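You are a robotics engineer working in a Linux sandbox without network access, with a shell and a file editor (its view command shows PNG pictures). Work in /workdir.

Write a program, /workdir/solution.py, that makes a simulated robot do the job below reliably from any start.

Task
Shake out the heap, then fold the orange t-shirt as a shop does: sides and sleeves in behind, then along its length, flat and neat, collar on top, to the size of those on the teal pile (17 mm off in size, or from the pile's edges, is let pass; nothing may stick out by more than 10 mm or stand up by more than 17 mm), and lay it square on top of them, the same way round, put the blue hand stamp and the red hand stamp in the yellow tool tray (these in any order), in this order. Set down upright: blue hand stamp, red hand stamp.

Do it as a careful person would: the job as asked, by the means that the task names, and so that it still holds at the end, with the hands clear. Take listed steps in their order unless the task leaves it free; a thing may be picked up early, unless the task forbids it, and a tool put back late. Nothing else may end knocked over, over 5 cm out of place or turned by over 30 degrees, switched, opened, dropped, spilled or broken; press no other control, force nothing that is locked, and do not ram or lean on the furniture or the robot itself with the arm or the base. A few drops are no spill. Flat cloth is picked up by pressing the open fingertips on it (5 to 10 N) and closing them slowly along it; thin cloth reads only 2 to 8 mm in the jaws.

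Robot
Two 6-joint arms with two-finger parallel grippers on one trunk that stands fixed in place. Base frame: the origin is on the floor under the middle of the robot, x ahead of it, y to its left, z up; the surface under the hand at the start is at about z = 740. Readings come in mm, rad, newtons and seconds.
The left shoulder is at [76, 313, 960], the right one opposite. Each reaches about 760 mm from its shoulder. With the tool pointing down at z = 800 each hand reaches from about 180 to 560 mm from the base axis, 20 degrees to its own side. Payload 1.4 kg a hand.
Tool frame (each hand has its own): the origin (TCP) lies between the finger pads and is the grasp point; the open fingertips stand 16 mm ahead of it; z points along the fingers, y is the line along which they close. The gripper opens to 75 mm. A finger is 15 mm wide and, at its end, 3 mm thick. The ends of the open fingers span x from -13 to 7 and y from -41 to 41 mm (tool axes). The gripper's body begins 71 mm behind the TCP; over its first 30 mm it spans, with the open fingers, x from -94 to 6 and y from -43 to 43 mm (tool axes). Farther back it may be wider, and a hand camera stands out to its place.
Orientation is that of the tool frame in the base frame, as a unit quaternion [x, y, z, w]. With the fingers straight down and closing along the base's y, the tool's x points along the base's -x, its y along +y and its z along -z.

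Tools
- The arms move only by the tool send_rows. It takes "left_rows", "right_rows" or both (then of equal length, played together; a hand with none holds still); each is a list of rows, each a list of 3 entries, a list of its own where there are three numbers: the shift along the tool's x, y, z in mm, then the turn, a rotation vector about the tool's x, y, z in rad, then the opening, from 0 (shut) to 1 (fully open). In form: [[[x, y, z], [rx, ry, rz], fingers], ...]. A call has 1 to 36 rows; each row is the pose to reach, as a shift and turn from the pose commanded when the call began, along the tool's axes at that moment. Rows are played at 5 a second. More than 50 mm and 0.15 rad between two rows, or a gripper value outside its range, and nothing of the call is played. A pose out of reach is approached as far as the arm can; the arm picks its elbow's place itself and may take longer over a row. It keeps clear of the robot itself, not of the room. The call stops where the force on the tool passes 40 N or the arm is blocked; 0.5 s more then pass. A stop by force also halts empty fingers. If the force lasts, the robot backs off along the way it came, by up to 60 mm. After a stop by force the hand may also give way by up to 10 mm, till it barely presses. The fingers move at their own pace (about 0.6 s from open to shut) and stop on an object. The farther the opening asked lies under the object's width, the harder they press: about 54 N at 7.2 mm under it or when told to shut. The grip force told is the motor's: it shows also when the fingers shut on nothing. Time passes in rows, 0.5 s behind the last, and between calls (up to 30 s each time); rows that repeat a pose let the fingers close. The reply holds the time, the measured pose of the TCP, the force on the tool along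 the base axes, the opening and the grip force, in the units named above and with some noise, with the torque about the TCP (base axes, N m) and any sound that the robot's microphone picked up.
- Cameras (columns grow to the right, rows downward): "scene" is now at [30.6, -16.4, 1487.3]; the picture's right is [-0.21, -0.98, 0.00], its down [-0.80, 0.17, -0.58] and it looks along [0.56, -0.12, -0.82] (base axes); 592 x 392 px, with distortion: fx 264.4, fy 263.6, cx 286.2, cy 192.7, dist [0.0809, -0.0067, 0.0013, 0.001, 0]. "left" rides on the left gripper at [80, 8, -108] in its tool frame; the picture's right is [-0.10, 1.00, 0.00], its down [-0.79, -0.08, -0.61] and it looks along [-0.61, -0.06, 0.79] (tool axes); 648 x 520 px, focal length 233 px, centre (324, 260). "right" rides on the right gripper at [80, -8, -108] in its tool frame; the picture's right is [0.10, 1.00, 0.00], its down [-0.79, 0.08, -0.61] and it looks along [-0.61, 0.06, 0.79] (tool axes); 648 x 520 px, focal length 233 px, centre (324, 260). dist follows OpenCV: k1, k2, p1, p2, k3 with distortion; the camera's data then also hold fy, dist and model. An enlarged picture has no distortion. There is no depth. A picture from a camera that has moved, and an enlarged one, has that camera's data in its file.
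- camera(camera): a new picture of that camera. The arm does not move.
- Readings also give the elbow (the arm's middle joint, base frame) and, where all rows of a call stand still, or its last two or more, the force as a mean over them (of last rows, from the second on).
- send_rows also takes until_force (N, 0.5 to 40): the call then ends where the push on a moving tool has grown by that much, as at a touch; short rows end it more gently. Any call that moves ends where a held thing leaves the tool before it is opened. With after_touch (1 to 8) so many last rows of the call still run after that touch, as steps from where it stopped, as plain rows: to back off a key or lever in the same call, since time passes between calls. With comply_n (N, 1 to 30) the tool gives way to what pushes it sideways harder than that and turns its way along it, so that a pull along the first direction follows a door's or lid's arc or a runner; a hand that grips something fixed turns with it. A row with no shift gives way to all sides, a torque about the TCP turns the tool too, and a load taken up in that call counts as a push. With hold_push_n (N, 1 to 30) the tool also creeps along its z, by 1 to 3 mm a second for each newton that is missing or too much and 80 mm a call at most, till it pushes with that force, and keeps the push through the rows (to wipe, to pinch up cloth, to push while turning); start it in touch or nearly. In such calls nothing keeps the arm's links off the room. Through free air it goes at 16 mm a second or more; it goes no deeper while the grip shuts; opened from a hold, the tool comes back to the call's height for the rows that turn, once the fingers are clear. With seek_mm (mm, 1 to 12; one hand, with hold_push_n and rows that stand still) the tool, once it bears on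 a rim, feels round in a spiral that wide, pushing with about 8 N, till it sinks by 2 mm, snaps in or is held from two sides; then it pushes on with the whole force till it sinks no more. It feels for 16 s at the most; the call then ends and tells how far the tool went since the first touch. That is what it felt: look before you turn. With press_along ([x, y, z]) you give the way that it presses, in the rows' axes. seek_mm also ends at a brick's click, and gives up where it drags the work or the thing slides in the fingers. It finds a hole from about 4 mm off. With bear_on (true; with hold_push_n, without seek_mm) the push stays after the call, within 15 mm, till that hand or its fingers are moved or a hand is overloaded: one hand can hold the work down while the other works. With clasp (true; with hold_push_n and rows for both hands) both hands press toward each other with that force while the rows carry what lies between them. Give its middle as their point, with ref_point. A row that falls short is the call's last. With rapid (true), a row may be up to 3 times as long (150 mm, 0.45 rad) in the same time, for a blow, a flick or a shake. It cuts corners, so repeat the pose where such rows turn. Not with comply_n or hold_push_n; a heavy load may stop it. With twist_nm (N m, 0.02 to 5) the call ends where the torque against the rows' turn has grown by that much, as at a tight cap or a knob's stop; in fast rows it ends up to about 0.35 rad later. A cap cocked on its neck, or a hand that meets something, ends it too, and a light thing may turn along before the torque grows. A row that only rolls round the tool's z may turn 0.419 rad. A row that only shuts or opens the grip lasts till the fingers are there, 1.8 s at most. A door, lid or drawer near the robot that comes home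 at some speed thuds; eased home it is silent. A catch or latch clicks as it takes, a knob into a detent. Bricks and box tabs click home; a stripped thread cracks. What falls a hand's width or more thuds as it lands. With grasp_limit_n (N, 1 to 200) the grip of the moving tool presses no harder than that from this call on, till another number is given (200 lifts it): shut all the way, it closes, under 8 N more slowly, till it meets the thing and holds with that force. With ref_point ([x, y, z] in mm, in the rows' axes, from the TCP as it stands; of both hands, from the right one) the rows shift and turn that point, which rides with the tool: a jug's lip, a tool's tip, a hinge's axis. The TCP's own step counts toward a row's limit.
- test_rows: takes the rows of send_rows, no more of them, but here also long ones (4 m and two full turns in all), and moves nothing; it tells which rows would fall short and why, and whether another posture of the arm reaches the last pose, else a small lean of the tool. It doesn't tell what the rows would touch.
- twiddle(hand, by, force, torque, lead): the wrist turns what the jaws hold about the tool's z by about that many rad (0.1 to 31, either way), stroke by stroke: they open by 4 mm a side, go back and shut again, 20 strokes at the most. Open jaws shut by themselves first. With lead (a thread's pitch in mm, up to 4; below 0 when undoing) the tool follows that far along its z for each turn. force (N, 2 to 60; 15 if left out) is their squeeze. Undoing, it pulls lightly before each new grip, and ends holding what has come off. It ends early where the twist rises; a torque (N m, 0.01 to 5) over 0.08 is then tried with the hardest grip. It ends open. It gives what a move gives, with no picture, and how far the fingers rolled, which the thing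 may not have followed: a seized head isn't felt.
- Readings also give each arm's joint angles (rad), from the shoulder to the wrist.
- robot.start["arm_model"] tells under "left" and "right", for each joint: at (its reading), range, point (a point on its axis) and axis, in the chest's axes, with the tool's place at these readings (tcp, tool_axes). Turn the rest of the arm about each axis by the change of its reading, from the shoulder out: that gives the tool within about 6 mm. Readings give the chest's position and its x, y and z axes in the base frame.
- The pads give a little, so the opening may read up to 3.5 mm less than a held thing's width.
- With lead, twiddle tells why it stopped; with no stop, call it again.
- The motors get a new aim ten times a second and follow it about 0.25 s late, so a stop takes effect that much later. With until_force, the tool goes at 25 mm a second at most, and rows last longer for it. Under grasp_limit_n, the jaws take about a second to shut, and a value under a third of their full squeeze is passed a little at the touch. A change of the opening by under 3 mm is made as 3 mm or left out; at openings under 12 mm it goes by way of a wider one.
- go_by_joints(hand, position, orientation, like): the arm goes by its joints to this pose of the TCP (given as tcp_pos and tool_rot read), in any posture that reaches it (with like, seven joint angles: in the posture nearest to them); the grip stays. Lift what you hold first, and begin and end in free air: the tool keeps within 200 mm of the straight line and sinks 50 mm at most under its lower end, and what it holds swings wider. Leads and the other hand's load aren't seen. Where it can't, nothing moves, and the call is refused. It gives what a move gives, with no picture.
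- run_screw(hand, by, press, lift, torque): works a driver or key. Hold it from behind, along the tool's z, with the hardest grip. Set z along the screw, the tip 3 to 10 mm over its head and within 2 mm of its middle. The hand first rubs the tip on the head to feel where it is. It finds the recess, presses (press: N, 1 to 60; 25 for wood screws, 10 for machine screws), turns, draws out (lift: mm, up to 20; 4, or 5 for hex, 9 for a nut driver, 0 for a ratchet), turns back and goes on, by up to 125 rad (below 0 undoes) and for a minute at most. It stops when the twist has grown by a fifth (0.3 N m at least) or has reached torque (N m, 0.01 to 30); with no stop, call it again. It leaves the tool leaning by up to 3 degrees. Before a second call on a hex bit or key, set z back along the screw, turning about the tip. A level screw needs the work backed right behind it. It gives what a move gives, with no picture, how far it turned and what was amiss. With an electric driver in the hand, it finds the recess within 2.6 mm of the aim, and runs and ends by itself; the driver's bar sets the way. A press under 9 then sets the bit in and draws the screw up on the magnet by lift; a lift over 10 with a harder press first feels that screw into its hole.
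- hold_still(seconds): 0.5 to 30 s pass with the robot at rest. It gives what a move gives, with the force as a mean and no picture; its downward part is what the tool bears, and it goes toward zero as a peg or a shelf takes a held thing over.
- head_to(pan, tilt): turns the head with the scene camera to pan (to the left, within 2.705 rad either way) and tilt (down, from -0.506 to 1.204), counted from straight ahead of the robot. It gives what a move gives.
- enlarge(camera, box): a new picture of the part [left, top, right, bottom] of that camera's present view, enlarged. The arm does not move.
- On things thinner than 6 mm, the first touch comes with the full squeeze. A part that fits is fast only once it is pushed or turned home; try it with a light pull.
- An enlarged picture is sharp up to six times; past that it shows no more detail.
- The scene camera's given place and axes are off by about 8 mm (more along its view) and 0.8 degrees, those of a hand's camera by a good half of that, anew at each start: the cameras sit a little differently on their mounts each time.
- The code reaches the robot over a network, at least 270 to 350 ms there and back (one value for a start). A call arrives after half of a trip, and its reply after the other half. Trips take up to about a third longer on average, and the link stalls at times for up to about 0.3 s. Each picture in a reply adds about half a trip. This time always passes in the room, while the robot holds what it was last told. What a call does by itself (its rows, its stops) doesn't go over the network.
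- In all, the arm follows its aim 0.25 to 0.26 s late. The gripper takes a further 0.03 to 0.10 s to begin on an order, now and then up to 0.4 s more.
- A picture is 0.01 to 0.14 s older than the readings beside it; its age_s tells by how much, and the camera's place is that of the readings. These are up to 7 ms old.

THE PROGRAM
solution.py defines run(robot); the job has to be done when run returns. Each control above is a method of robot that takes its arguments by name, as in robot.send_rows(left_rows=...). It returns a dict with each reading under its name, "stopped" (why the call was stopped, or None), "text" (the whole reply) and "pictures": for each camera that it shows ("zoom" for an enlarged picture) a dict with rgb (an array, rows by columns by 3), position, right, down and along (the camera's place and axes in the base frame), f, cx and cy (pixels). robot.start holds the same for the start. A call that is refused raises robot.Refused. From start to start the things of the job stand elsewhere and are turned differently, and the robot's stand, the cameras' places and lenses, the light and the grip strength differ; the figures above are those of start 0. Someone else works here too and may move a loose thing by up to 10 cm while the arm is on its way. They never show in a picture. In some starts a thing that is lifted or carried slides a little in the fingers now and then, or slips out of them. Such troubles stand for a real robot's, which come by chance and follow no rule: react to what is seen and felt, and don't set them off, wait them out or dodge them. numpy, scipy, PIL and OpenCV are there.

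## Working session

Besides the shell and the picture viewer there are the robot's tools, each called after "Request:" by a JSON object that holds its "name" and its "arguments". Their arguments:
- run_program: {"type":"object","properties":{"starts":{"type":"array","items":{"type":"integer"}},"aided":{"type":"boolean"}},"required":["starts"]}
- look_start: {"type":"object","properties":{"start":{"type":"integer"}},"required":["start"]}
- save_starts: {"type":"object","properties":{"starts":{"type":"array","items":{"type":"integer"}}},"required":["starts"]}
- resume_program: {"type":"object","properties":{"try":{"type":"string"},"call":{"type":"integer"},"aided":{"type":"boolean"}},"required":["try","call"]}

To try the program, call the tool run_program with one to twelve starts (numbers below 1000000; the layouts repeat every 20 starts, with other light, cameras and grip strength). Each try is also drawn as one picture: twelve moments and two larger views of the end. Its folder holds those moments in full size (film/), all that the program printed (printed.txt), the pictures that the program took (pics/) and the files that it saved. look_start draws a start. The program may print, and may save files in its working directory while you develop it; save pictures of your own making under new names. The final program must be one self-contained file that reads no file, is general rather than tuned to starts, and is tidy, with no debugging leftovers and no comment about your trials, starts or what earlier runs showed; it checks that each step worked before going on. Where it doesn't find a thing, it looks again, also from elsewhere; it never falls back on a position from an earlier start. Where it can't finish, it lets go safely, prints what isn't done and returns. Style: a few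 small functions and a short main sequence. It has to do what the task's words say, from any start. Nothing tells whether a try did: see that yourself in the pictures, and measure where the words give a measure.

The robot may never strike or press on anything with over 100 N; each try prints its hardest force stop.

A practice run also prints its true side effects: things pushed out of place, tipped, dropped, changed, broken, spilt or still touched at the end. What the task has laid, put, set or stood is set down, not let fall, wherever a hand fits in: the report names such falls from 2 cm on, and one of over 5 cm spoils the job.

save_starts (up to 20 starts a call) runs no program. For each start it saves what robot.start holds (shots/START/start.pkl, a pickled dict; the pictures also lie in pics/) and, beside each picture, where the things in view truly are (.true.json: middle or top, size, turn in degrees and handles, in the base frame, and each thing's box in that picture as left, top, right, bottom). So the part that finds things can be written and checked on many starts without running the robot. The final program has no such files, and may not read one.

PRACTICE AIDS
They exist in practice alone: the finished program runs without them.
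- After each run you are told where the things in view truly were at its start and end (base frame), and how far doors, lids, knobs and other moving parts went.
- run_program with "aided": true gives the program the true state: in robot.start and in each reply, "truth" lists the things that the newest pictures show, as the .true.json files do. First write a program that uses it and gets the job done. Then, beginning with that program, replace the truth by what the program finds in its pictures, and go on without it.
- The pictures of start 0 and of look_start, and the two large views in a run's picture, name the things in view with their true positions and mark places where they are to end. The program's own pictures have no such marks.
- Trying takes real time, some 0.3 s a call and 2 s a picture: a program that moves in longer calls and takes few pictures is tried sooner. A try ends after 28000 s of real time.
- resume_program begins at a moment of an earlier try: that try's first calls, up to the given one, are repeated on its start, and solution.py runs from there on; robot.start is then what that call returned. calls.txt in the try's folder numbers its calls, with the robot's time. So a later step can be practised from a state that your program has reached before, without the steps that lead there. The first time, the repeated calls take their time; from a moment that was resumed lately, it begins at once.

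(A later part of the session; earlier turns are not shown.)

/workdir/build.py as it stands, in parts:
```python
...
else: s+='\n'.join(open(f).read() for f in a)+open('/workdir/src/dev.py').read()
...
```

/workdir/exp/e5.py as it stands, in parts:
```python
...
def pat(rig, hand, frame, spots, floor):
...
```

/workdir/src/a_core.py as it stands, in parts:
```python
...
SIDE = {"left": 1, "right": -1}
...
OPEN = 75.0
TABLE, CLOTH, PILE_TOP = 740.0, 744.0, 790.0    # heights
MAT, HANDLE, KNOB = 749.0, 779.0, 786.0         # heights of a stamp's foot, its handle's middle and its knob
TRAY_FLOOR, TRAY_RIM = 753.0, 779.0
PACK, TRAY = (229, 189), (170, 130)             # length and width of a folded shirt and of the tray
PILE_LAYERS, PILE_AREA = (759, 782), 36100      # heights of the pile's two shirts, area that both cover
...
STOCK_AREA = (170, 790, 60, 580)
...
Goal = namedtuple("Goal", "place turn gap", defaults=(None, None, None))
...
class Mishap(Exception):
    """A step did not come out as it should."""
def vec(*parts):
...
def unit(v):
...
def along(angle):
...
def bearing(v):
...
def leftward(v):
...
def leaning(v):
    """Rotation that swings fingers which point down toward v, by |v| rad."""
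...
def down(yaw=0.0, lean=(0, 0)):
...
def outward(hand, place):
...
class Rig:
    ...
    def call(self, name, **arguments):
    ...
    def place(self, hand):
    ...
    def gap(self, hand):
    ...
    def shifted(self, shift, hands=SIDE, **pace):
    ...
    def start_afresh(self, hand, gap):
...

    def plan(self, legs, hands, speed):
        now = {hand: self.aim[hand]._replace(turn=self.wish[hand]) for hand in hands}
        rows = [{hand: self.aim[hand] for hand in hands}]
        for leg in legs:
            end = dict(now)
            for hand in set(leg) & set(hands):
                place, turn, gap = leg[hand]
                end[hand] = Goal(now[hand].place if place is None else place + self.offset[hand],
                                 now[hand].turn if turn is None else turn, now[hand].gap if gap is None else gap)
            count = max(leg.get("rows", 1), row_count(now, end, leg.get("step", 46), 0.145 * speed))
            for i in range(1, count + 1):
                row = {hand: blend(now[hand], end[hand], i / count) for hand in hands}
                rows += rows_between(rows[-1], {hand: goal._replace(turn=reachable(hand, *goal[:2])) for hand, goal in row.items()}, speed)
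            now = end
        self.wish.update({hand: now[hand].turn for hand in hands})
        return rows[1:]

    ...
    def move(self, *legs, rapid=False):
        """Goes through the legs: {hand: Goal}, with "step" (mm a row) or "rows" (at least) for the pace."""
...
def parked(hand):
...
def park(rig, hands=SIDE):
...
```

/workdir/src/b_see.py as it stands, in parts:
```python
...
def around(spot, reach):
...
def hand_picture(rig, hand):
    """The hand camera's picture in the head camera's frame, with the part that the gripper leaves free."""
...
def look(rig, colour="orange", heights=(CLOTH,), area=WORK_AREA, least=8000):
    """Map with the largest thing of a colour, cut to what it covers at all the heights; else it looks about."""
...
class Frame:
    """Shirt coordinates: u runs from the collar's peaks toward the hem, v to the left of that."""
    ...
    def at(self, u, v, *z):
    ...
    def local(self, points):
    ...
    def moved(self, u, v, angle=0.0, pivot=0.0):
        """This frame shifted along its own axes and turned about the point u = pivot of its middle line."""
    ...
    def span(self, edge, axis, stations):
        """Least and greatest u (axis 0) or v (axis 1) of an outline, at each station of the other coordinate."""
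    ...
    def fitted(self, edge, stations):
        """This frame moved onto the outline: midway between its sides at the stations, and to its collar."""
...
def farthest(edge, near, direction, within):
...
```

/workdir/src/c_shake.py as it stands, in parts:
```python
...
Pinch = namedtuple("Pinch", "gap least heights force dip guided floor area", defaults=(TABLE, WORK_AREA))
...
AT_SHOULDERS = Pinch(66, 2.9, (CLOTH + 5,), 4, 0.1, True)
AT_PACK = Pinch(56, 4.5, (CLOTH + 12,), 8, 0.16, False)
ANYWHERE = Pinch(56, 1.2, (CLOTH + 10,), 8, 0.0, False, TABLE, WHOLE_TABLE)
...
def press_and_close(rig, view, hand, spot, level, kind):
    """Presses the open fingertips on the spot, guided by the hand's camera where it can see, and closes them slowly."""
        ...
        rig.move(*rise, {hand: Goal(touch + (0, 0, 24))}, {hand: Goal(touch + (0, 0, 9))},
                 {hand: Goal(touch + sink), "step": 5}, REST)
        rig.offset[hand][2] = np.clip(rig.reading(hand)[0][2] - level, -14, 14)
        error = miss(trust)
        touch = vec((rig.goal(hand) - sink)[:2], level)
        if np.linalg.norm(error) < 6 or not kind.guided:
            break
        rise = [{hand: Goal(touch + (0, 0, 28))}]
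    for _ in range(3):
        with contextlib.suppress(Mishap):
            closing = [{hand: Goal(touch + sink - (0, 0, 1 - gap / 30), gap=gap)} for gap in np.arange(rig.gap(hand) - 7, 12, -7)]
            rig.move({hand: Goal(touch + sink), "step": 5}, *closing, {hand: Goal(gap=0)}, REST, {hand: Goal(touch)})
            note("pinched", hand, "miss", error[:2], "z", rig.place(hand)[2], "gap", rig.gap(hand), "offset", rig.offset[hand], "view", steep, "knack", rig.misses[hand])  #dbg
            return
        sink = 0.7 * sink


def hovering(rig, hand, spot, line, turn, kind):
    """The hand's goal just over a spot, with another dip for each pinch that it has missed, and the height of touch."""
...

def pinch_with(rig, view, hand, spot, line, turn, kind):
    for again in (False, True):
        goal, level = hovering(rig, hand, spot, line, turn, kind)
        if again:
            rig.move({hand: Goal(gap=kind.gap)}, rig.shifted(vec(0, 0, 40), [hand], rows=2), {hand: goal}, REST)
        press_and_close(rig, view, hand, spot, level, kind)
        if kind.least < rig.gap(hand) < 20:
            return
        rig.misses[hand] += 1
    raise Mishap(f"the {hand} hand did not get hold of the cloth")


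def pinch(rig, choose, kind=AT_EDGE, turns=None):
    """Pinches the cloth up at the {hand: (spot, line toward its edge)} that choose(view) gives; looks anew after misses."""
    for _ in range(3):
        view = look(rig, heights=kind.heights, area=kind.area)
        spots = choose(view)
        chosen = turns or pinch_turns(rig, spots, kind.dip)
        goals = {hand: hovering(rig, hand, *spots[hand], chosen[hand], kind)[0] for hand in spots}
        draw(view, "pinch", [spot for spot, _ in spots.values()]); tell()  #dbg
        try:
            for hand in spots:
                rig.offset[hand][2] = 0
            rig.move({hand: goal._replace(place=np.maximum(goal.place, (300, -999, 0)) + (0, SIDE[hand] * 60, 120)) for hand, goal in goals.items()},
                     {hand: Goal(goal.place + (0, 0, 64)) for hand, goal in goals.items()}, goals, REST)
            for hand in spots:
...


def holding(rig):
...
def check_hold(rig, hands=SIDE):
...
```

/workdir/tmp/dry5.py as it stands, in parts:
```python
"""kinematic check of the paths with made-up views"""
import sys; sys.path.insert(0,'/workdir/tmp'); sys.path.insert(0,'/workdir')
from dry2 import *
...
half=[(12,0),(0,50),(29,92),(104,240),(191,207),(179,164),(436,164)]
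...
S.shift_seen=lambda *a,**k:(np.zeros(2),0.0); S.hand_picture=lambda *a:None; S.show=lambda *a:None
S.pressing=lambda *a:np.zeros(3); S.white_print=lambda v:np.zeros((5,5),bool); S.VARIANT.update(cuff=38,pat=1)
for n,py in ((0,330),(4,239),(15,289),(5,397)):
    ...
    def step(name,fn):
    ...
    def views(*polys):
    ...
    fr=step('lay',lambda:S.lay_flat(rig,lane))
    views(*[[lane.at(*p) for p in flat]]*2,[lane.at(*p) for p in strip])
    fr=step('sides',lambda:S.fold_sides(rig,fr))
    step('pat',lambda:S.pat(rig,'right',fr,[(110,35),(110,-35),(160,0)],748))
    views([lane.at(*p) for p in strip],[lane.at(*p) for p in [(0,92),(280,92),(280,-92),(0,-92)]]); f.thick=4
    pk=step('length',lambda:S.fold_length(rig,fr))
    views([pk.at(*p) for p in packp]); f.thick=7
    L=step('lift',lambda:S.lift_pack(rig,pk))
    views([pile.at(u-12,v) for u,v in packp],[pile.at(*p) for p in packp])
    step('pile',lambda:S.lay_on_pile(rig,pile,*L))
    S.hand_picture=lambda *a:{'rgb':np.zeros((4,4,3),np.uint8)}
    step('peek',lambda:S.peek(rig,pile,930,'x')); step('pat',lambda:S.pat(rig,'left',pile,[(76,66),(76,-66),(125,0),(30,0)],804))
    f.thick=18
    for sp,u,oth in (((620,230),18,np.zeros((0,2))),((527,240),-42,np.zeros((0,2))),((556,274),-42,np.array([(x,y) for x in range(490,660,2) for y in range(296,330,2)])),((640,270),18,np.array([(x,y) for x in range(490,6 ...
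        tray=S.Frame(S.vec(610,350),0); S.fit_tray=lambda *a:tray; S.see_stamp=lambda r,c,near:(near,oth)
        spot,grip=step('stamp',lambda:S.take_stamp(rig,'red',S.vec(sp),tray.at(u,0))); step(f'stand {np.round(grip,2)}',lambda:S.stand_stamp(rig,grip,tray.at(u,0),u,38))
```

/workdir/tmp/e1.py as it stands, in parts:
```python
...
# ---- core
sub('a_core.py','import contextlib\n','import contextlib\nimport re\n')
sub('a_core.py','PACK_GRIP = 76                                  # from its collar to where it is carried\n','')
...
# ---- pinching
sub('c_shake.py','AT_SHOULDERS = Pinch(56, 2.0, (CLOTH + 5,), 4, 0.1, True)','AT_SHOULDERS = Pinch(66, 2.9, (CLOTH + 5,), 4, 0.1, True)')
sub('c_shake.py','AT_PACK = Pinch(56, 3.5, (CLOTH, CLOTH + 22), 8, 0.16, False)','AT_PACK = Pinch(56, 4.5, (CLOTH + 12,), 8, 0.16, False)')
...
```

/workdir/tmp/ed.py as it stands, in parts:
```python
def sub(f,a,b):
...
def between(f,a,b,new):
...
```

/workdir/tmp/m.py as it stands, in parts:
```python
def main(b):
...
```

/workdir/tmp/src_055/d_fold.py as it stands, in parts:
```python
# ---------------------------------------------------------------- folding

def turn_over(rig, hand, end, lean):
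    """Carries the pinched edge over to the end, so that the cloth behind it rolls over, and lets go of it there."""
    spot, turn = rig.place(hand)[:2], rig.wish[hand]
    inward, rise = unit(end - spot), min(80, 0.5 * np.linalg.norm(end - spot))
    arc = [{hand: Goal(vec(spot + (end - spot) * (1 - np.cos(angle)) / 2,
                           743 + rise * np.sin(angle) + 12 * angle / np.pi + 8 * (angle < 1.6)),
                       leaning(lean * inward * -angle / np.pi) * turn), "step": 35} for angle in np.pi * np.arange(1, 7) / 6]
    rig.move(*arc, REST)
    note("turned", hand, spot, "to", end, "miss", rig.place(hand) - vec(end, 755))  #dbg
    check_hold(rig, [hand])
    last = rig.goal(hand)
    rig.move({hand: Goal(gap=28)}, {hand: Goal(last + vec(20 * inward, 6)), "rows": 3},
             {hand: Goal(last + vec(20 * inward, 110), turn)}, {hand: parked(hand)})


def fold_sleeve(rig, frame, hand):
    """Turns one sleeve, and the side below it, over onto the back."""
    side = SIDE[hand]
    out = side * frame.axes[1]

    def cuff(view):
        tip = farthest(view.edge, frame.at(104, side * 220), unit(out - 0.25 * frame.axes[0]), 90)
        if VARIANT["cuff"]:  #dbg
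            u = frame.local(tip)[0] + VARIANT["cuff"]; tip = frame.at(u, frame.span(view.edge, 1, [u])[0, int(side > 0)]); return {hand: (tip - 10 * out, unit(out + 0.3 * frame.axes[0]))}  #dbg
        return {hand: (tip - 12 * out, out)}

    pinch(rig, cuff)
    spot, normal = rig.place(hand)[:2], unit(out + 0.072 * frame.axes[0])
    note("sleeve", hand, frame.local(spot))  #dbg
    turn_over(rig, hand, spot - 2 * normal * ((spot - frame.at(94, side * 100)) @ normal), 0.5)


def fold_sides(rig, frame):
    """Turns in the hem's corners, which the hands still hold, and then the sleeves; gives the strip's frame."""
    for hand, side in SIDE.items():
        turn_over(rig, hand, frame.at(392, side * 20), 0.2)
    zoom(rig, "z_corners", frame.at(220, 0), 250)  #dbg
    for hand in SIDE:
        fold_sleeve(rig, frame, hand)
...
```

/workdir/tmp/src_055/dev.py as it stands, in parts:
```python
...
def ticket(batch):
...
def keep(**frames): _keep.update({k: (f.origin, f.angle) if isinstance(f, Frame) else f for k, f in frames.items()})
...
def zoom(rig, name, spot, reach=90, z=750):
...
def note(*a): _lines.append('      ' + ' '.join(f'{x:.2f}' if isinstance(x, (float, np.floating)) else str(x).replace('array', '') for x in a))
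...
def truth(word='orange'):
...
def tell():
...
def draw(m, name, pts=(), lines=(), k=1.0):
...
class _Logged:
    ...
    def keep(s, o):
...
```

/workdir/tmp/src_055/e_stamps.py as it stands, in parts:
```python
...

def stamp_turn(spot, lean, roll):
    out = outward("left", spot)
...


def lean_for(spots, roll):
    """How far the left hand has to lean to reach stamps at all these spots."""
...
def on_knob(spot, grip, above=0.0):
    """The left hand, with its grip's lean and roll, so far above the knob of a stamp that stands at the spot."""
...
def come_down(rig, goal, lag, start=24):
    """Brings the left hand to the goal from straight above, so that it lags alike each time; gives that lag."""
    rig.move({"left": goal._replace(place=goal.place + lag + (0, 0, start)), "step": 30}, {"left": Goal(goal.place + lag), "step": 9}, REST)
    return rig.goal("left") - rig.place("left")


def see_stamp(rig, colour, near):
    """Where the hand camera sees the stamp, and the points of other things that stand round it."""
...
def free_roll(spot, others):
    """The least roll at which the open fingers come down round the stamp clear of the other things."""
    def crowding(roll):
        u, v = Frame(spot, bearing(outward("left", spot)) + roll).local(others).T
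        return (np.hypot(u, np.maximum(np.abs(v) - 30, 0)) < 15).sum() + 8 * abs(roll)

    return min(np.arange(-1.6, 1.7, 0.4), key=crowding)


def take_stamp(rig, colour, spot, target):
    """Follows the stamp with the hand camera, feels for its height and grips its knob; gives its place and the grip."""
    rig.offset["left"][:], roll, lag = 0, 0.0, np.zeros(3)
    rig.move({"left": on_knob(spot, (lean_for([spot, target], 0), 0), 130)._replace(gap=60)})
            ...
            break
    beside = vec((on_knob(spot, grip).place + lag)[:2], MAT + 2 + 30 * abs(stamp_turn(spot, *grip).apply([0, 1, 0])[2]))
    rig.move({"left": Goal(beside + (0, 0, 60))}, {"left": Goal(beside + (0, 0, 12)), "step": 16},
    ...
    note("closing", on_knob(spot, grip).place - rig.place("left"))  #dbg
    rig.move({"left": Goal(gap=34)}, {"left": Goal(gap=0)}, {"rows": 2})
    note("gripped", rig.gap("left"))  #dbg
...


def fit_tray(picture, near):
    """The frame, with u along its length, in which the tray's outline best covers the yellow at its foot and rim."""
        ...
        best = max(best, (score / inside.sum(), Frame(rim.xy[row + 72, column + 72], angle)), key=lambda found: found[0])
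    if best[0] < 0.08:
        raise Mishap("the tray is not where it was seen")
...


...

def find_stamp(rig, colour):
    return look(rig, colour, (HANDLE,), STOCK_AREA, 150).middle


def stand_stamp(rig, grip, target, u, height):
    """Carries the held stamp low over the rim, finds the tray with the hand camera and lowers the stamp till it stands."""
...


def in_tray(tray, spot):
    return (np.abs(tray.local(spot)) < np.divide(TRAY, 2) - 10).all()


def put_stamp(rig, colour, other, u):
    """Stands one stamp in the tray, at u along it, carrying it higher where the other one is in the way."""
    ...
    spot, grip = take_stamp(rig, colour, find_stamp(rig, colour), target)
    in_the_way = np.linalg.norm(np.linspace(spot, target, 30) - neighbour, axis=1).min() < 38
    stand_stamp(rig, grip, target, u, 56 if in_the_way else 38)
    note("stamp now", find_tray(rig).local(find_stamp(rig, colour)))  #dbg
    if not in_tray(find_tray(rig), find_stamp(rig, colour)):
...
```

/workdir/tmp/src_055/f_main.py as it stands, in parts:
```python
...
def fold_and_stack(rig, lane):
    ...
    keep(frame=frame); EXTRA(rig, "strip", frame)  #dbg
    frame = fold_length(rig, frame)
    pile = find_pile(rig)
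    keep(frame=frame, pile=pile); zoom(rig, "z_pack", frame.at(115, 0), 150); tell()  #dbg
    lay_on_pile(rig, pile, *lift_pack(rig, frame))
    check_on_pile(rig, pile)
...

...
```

```bash
cd /workdir; cat > tmp/e2.py <<'E'
import sys; sys.path.insert(0,'/workdir/tmp')
from ed import *
sub('c_shake.py','AT_PACK = Pinch(56, 4.5,','AT_PACK = Pinch(56, 4.0,')
between('c_shake.py','def pinch_with','def pinch(','''def pinch_with(rig, view, hand, spot, line, turn, kind):
    """One hand's pinch; where it catches too little, it tries once more, farther in."""
    for again in (False, True):
        goal, level = hovering(rig, hand, spot - 6 * again * line, line, turn, kind)
        if again:
            rig.move({hand: Goal(gap=kind.gap)}, rig.shifted(vec(0, 0, 40), [hand], rows=2), {hand: goal}, REST)
        press_and_close(rig, view, hand, goal.place[:2], level, kind)
        if (0.8 if again else 1) * kind.least < rig.gap(hand) < 20:
            return
        rig.misses[hand] += rig.gap(hand) < 1.2
    raise Mishap(f"the {hand} hand did not get hold of the cloth")


''')
sub('c_shake.py','rig.misses[hand] += rig.gap(hand) < 1.2','rig.misses[hand] += int(rig.gap(hand) < 1.2)')
sub('c_shake.py','''                rig.offset[hand][2] = 0
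''','''                rig.offset[hand][2] = 0
                rig.catch_up(hand)
''')
sub('a_core.py','''    def plan(self''','''    def catch_up(self, hand):
        """In free air: takes up the robot's own aim again, which a stop may have set somewhere else."""
        if np.linalg.norm(self.place(hand) - self.goal(hand)) > 13:
            note("catch up", hand, self.place(hand) - self.goal(hand))  #dbg
            self.start_afresh(hand, self.aim[hand].gap)

    def plan(self''')
open('/workdir/src/d_fold.py','w').write('''
# ---------------------------------------------------------------- folding

def turn_over(rig, hand, end):
    """Carries the pinched edge over to the end, so that the cloth behind it rolls over, and lets go of it there."""
    spot, turn = rig.place(hand)[:2], rig.wish[hand]
    inward, rise = unit(end - spot), min(80, 0.5 * np.linalg.norm(end - spot))
    arc = [{hand: Goal(vec(spot + (end - spot) * (1 - np.cos(angle)) / 2,
                           743 + rise * np.sin(angle) + 12 * angle / np.pi + 8 * (angle < 1.6)),
                       leaning(-0.5 * inward * angle / np.pi) * turn), "step": 35} for angle in np.pi * np.arange(1, 7) / 6]
    rig.move(*arc, REST)
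    note("turned", hand, spot, "to", end, "miss", rig.place(hand) - vec(end, 755))  #dbg
    check_hold(rig, [hand])
    last = rig.goal(hand)
    rig.move({hand: Goal(gap=28)}, {hand: Goal(last + vec(20 * inward, 6)), "rows": 3},
             {hand: Goal(last + vec(20 * inward, 110), turn)}, {hand: parked(hand)})


def fold_sleeve(rig, frame, hand):
    """Turns one sleeve, and the side below it, over onto the back, along a line that slants in toward the hem."""
    side = SIDE[hand]
    out = side * frame.axes[1]
    pinch(rig, lambda view: {hand: (farthest(view.edge, frame.at(104, side * 220), unit(out - 0.25 * frame.axes[0]), 90) - 12 * out, out)})
    spot, normal = rig.place(hand)[:2], unit(out + 0.085 * frame.axes[0])
    note("sleeve", hand, frame.local(spot))  #dbg
    turn_over(rig, hand, spot - 2 * normal * ((spot - frame.at(94, side * 102)) @ normal))


def fold_corner(rig, frame, hand):
    """Turns a corner of the hem in, if it has not followed its sleeve."""
    side = SIDE[hand]
    out, near = side * frame.axes[1], frame.at(400, side * 130)
    view = look(rig, heights=AT_SHOULDERS.heights)
    hem = np.median(frame.span(view.edge, 0, vec(-20, 0, 20))[:, 1])
    note("corner", hand, frame.local(farthest(view.edge, near, out, 90)), hem); draw(view, "corner")  #dbg
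    if side * frame.local(farthest(view.edge, near, out, 90))[1] > 116:
        pinch(rig, lambda view: {hand: (farthest(view.edge, near, out, 90) - 11 * out, out)})
        turn_over(rig, hand, frame.at(hem - 12, side * (88 - np.linalg.norm(rig.place(hand)[:2] - frame.at(hem, side * 88)))))


def fold_sides(rig, frame):
    """Turns in both sleeves and sides; gives the strip's frame."""
    for hand in SIDE:
        fold_sleeve(rig, frame, hand)
        fold_corner(rig, frame, hand)
    view = look(rig, heights=AT_SHOULDERS.heights)
    frame = frame.fitted(view.edge, np.arange(60, 341, 20))
    sides = frame.span(view.edge, 1, np.arange(50, 391, 20))
    draw(view, "strip", [frame.at(0, 0), frame.at(436, 0)]); tell(); note("strip", frame.origin, frame.angle, "\\n", sides.T.round(0)); zoom(rig, "z_strip", frame.at(220, 0), 250)  #dbg
    if np.abs(sides).max() > 125:
        raise Mishap("a side of the shirt did not stay folded in")
    return frame


def shoulder_turn(hand, angle, tip, lean=0.5):
    """Jaws that close along the shirt and lean in from its sides, so that the two hands have room."""
    yaw = angle - np.pi / 2 if hand == "left" else min(angle, 0.15) + np.pi / 2
    return down(yaw, lean * along(yaw) + tip * along(angle))


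def at_shoulders(frame, u, z, tip, left_lean=0.5, **pace):
    return {"left": Goal(frame.at(u, 75, z), shoulder_turn("left", frame.angle, tip, left_lean)),
            "right": Goal(frame.at(u, -75, z), shoulder_turn("right", frame.angle, tip)), **pace}


def smooth_and_leave(rig, sweep):
    """Opens the jaws a little, strokes the pinched ridge out along {hand: sweep} and parks the hands."""
    rig.move({hand: Goal(gap=26) for hand in SIDE}, {**{hand: Goal(rig.goal(hand) + vec(sweep[hand], 0)) for hand in SIDE}, "rows": 4},
             {hand: Goal(rig.goal(hand) + vec(1.1 * sweep[hand], 0) + (0, side * 26, 140)) for hand, side in SIDE.items()},
             {hand: parked(hand) for hand in SIDE})


def fold_length(rig, frame):
    """Lifts the strip by its shoulders, which draws the hem nearer, and lays the collar half over on the hem half.

    Gives the pack's frame and the place of the hem under it.
    """
    def shoulders(view):
        nonlocal frame
        frame = frame.fitted(view.edge, np.arange(60, 341, 20))
        return {hand: (frame.at(39, side * 72), -frame.axes[0]) for hand, side in SIDE.items()}

    pinch(rig, shoulders, AT_SHOULDERS, {hand: shoulder_turn(hand, frame.angle, AT_SHOULDERS.dip) for hand in SIDE})
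    rig.move(*[at_shoulders(frame, *stage) for stage in ((45, 790, 0.1), (30, 870, 0.15, 0.7), (-25, 910, 0.1, 1.0))], REST)
    check_hold(rig)
    view = look(rig, heights=AT_SHOULDERS.heights)
    hem = np.median(frame.span(view.edge, 0, np.arange(-30, 31, 15))[:, 1])
    drift = frame.span(view.edge, 1, hem - vec(30, 45, 60)).mean()
    draw(view, "raised", [frame.at(hem, drift)]); tell(); note("raised hem", hem, "drift", drift); zoom(rig, "z_raised", frame.at(130, 0), 200)  #dbg
    frame, end = frame.moved(0, 0, drift / hem), hem - 8
    end = hem + VARIANT["end"]  #dbg
    rig.move(at_shoulders(frame, -10, 900, 0.1))
    rig.move(*[at_shoulders(frame, *stage, step=140) for stage in ((end - 140, 900, 0), (end - 45, 840, -0.3), (end, 776, -0.55))],
             REST, rapid=True)
    check_hold(rig)
    note("fold end", end, [(frame.local(rig.place(hand)[:2]), round(rig.place(hand)[2])) for hand in SIDE]); zoom(rig, "z_over", frame.at(hem - 80, 0), 160)  #dbg
    smooth_and_leave(rig, dict.fromkeys(SIDE, 50 * frame.axes[0]))
    return frame.moved(end + 55, 0, np.pi), frame.at(hem, 0)


# ---------------------------------------------------------------- laying it on the pile

def find_pile(rig):
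    """The frame of the pile's top shirt, whose collar points away from the robot."""
    view = look(rig, "teal", PILE_LAYERS, STOCK_AREA)
    frame = Frame(view.middle + (PACK[0] / 2, 0), np.pi).fitted(view.edge, np.arange(50, 191, 10))
    frame = frame.moved(-7, 3, 0.015)       # the lower shirt shows at two of the top one's edges
    draw(view, "pile", [frame.at(0, 0), frame.at(229, 0)], [view.edge]); note("pile", frame.at(114.5, 0), frame.angle - np.pi, truth("teal") and (truth("teal")["centre"], truth("teal")["yaw"]))  #dbg
    return frame


def measure_pack(view, frame):
    """The frame of the folded shirt that lies about there, and its length and width."""
    frame = frame.fitted(view.edge, np.arange(70, 191, 10))
    length = np.median(frame.span(view.edge, 0, np.arange(-60, 61, 15))[:, 1])
    draw(view, "pack", [frame.at(0, 0), frame.at(length, 0)], [view.edge], k=1.5); note("pack", frame.origin, frame.angle, "length", length, frame.span(view.edge, 0, np.arange(-70, 71, 14)).T.round(0), "\\n", frame.span(view.edge, 1, np.arange(40, 191, 15)).T.round(0))  #dbg
    return frame, length, np.median(np.diff(frame.span(view.edge, 1, np.arange(70, 191, 10))))


def holding_pack(frame, u, z, tip=0.0, **pace):
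    """Both hands on the sides of the pack, whose collar points away from the robot."""
    angle = frame.angle - np.pi
    return {**{hand: Goal(frame.at(u, -side * 73, z), down(angle, tip * along(angle) - 0.2 * side * leftward(along(angle))))
               for hand, side in SIDE.items()}, **pace}


def lift_pack(rig, frame, hem):
    """Pinches all layers just inside the hem and lifts the pack; gives its length and width and where it is held."""
    length = width = grip = None

    def sides(view):
        nonlocal frame, length, width, grip
        frame, length, width = measure_pack(view, frame)
        grip = np.clip(frame.local(hem)[0] + 22, 55, 105)
        note("grip", grip, "hem at", frame.local(hem))  #dbg
        left, right = np.median(frame.span(view.edge, 1, grip + vec(-10, 0, 10)), 0)
        return {"left": (frame.at(grip, left + 21), -frame.axes[1]), "right": (frame.at(grip, right - 21), frame.axes[1])}

    pinch(rig, sides, AT_PACK)
    rig.move(*[holding_pack(frame, u, z) for u, z in ((grip + 4, 790), (grip + 30, 850), (170, 915), (200, 970), (150, 1030))])
    check_hold(rig)
    return length, width, grip


def off_square(rig, pile, length, width):
    """How the pack lies off the pile, by its fold and its left side: along, across and turned."""
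    view = look(rig, heights=(PILE_TOP + 5, PILE_TOP + 26), area=around(pile.at(PACK[0] / 2, 0), 180))
    us, vs = np.arange(130, 191, 6), np.arange(-50, 51, 10)
    side, fold = pile.span(view.edge, 1, us)[:, 0], pile.span(view.edge, 0, vs)[:, 1]
    turned = (stats.theilslopes(side, us)[0] - 2 * stats.theilslopes(fold, vs)[0]) / 3
    draw(view, "land", [pile.at(u, v) for u in (0, 229) for v in (-94, 94)] + [rig.place(h) for h in SIDE], [view.edge], k=2); tell(); note("land:", np.median(fold) - (PACK[0] + length) / 2, np.median(side) + width / 2, "turned", turned, "side", side.round(0), "fold", fold.round(0), [(pile.local(rig.place(hand)[:2]), round(rig.place(hand)[2])) for hand in SIDE])  #dbg
    return np.median(fold) - (PACK[0] + length) / 2, np.median(side) + width / 2, turned


def lay_on_pile(rig, pile, length, width, grip):
    """Sets the fold down at the pile's near edge, lays the pack over till it lies square, and draws it taut into place."""
    hanging = length - grip
    path = [(PACK[0] + 8 - (hanging - 4) * np.sin(angle), PILE_TOP + 8 + hanging * np.cos(angle), tip)
            for angle, tip in ((0, -0.15), (0.45, 0.05), (0.95, 0.25), (1.5, 0.3))]
    frame = pile
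    rig.move(holding_pack(frame, 140, 1030, step=35), holding_pack(frame, 215, path[0][1] + 60))
    for attempt in range(3):
        rig.move(holding_pack(frame, path[0][0], path[0][1] + 25, path[0][2]), REST)
        rig.move(*[holding_pack(frame, *stage, step=25) for stage in path], REST)
        check_hold(rig)
        u, v, turned = off_square(rig, pile, length, width)
        if attempt == 2 or max(-u, abs(v), 120 * abs(turned)) < 7 + 2 * attempt:
            break
        rig.move(*[holding_pack(frame, *stage, step=30) for stage in path[-2::-1]])
        frame = frame.moved(max(0, 5 - u), -0.9 * v, -0.8 * np.clip(turned, -0.15, 0.15), 160)
    for _ in range(2):
        if u > 3:
            frame = frame.moved(-min(u, 20), -0.4 * v)
            rig.move(holding_pack(frame, *path[-1], rows=3), REST)
            u, v, _ = off_square(rig, pile, length, width)
    smooth_and_leave(rig, {hand: -24 * side * pile.axes[1] for hand, side in SIDE.items()})


def check_on_pile(rig, pile):
    view = look(rig, heights=(PILE_TOP + 5, PILE_TOP + 26), area=around(pile.at(PACK[0] / 2, 0), 180))
    points = pile.local(view.edge)
    draw(view, "final", [pile.at(u, v) for u in (0, 229) for v in (-94, 94)], [view.edge], k=2); tell(); note("final", points.min(0), points.max(0), pile.span(view.edge, 0, np.arange(-70, 71, 14)).T.round(0), "\\n", pile.span(view.edge, 1, np.arange(40, 191, 15)).T.round(0)); zoom(rig, "z_final", pile.at(115, 0), 150, 790)  #dbg
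    if np.abs(vec(points.min(0), points.max(0)) - (0, -PACK[1] / 2, PACK[0], PACK[1] / 2)).max() > 40:
        raise Mishap("the shirt does not lie square on the pile")

''')
sub('f_main.py','''    frame = fold_length(rig, frame)
    pile = find_pile(rig)
    keep(frame=frame, pile=pile); zoom(rig, "z_pack", frame.at(115, 0), 150); tell()  #dbg
    lay_on_pile(rig, pile, *lift_pack(rig, frame))''','''    frame, hem = fold_length(rig, frame)
    pile = find_pile(rig)
    keep(frame=frame, pile=pile, hem=hem); zoom(rig, "z_pack", frame.at(115, 0), 150); tell(); EXTRA(rig, "pack", frame)  #dbg
    lay_on_pile(rig, pile, *lift_pack(rig, frame, hem))''')
# ---- stamps
sub('e_stamps.py','''    return rig.goal("left") - rig.place("left")


def see_stamp''','''    return np.clip(rig.goal("left") - rig.place("left"), -13, 13)


def see_stamp''')
sub('e_stamps.py','''    """The least roll at which the open fingers come down round the stamp clear of the other things."""''',
'''    """A roll, best crosswise to the arm, at which the open fingers come down round the stamp clear of other things."""''')
sub('e_stamps.py','8 * abs(roll)','8 * abs(roll - CROSSWISE)')
sub('e_stamps.py','np.arange(-1.6, 1.7, 0.4), key=crowding)','CROSSWISE - 0.4 * np.arange(8), key=crowding)')
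sub('e_stamps.py','''def stamp_turn''','''CROSSWISE = 1.6     # the roll at which the hand reaches farthest and its camera stays high


def stamp_turn''')
between('e_stamps.py','    rig.offset["left"][:], roll','    beside = ','''    rig.offset["left"][:], roll, lag = 0, CROSSWISE, np.zeros(3)
    rig.catch_up("left")
    rig.move({"left": on_knob(spot, (lean_for([spot, target], roll), roll), 130)._replace(gap=60)})
    for _ in range(4):
        grip = lean_for([spot, target], roll), roll
        lag = come_down(rig, on_knob(spot, grip, 48), lag)
        last, (spot, others) = spot, see_stamp(rig, colour, spot)
        roll = min(roll, free_roll(spot, others))
        if np.linalg.norm(spot - last) < 15 and roll == grip[1]:
            break
''')
between('e_stamps.py','    for _ in range(3):\n        lag = come_down(rig, on_knob(spot, grip), lag)','    rig.move({"left": Goal(gap=34)}','''    for slack in (4, 5, 6, 8):
        lag = 0.25 * lag + 0.75 * come_down(rig, on_knob(spot, grip), lag)
        spot = see_stamp(rig, colour, spot)[0]
        note("closing", on_knob(spot, grip).place - rig.place("left"))  #dbg
        if np.abs(on_knob(spot, grip).place - rig.place("left")).max() < slack:
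            break
    else:
        raise Mishap(f"the hand does not get round the {colour} stamp")
''')
between('e_stamps.py','    if best[0] < 0.08:','def find_stamp','''    note("tray", best[1] and (best[1].origin, best[1].angle), "score", best[0], (truth("tool tray") or {}).get("centre"))  #dbg
    if best[0] < 0.08:
        raise Mishap("the tray is not where it was seen")
    return best[1]


def find_tray(rig):
    view = look(rig, "yellow", (MAT, TRAY_RIM), STOCK_AREA)
    return fit_tray(view.picture, view.middle)


''')
between('e_stamps.py','def stand_stamp','def in_tray','''def carry_stamp(rig, grip, spot, above):
    """Lifts the held stamp so far above the mat and carries it over the spot."""
    high = on_knob(spot, grip, above).place + np.clip(rig.goal("left") - rig.place("left"), -13, 13) * (1, 1, 0)
    rig.move({"left": Goal(vec(rig.goal("left")[:2], high[2] + 8)), "rows": 3}, REST)
    high[2] += np.clip(rig.goal("left") - rig.place("left"), -13, 13)[2]
    rig.move({"left": Goal(high, stamp_turn(spot, *grip)), "step": 30}, REST)
    if rig.gap("left") < 8:
        raise Mishap("the stamp slipped from the fingers")


def stand_stamp(rig, grip, spot, standing, height):
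    """Lowers the held stamp from that height till it stands at the spot, opens the hand and parks it."""
    lag = come_down(rig, on_knob(spot, grip, standing + 14), rig.goal("left") - rig.place("left"), height - 14)
    come_down(rig, on_knob(spot, grip, standing - 4), lag * (0.7, 0.7, 1), 16)
    note("stood at", rig.place("left") - on_knob(spot, grip, standing).place)  #dbg
    rig.move({"left": Goal(gap=44)}, {"rows": 2}, rig.shifted(vec(0, 0, 70), ["left"], rows=3),
             rig.shifted(vec(0, 0, 150), ["left"]), {"left": parked("left")})


''')
between('e_stamps.py','    in_the_way = ','    note("stamp now"','''    held = rig.place("left")[2] - on_knob(spot, grip).place[2]
    height = 56 if np.linalg.norm(np.linspace(spot, target, 30) - neighbour, axis=1).min() < 38 else 38
    standing = held + TRAY_FLOOR - MAT
    try:
        for _ in range(3):
            carry_stamp(rig, grip, target, standing + height)
            last, target = target, fit_tray(hand_picture(rig, "left"), target).at(u, 0)
            if np.linalg.norm(target - last) < 20:
                break
        stand_stamp(rig, grip, target, standing, height)
    except Mishap:
        if "left" in holding(rig):
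            carry_stamp(rig, grip, spot, held + height)
            stand_stamp(rig, grip, spot, held, height)
        raise
''')
E
python3 tmp/e2.py; cat > exp/e6.py <<'E'
CAP = [450]; VARIANT = {}; main = run
def shot(rig, hand, name, box=None):
    p = rig.call('enlarge', camera=hand, box=box)['pictures']['zoom'] if box else hand_picture(rig, hand)
    cv2.imwrite(f'{len(_log):03d}_{name}.png', p['rgb'][..., ::-1])
def side_view(rig, centre, z, name, back=150):
    """right hand's camera, level, from the right"""
    rig.offset['right'][2] = 0
    yaw = min(np.pi / 2, bearing(outward('right', centre)) + 0.9)
    p = vec(centre - back * along(yaw), z)
    rig.move({'right': Goal(p + (0, -40, 110), down(yaw, 0.6 * along(yaw)), OPEN)}, {'right': Goal(p, down(yaw, 0.95 * along(yaw)))}, REST)
    shot(rig, 'right', name, [150, 150, 500, 360])
    t = truth(); note('TOP', name, t and t['top_z'])
    rig.move({'right': Goal(p + (0, -40, 130), down(yaw, 0.6 * along(yaw)))}, {'right': parked('right')})
def EXTRA(rig, stage, frame):
    with contextlib.suppress(Mishap):
        if stage == 'pack': side_view(rig, frame.at(115, 0), 785, 'side_pack')
        if stage == 'final':
            side_view(rig, frame.at(115, 0), 815, 'side_final')
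            rig.move({'left': Goal(frame.at(60, 0, 930), down(frame.angle - np.pi, -0.15 * along(frame.angle - np.pi)), OPEN)}, REST)
            shot(rig, 'left', 'peek', [174, 30, 474, 300]); park(rig, ['left'])
def experiment(robot):
    k = ticket(56); VARIANT.update(end=(-12, 0)[k % 2])
    main(robot)
E
python3 build.py exp/e6.py; python3 tmp/lint.py
python3 - <<'E'
s=open('/workdir/tmp/dry5.py').read()
s=s.replace("S.VARIANT.update(cuff=38,pat=1)","S.VARIANT.update(end=-6); S.shot=lambda *a:None; S.truth=lambda *a:None")
s=s.replace("views(*[[lane.at(*p) for p in flat]]*2,[lane.at(*p) for p in strip])","views(*[[lane.at(*p) for p in flat]]*6,[lane.at(*p) for p in strip])")
s=s.replace("    step('pat',lambda:S.pat(rig,'right',fr,[(110,35),(110,-35),(160,0)],748))\n","")
s=s.replace("pk=step('length'","pk,hem=step('length'").replace("S.lift_pack(rig,pk))","S.lift_pack(rig,pk,hem))").replace("    L=step('lift'","    step('side',lambda:S.EXTRA(rig,'pack',pk))\n    L=step('lift'")
s=s.replace("views([pile.at(u-12,v) for u,v in packp],[pile.at(*p) for p in packp])","views([pile.at(u-12,v) for u,v in packp],[pile.at(u+8,v) for u,v in packp],[pile.at(*p) for p in packp])")
i=s.index("    step('peek'"); j=s.index("    f.thick=18"); s=s[:i]+"    step('peek',lambda:S.EXTRA(rig,'final',pile))\n"+s[j:]
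i=s.index("        spot,grip=step"); s=s[:i]+"        S.find_tray=lambda r:tray; st=[S.vec(560,200),S.vec(sp)]; S.find_stamp=lambda r,c:st.pop(0) if st else tray.at(u,0)\n        step(f'stamp {sp}',lambda:S.put_stamp(rig,'red','blue',u))\n"
open('/workdir/tmp/dry6.py','w').write(s)
E
python3 tmp/dry6.py 2>&1 | tail -70
```

```text
undefined set()
unused {'__getattr__', 'resumed', '__init__', '_', 'experiment'}
=== start 0
   ^ fetch calls 2 6 t 19
   ^ fetch calls 7 12 t 21
   ^ heap calls 13 17 t 14
   ^ hang calls 18 24 t 16
   ^ turn calls 25 31 t 26
   ^ hang calls 32 38 t 17
   ^ lay calls 40 50 t 31
   ^ sides calls 51 70 t 66
   ^ length calls 71 79 t 28
   ^ side calls 80 81 t 9
   ^ lift calls 82 87 t 17
   ^ pile calls 88 95 t 23
   ^ peek calls 96 99 t 14
   ^ stamp (620, 230) calls 100 109 t 23
   ^ stamp (527, 240) calls 110 119 t 22
   ^ stamp (556, 274) calls 120 129 t 22
   ^ stamp (640, 270) calls 130 139 t 23
=== start 4
=== start 15
=== start 5
```

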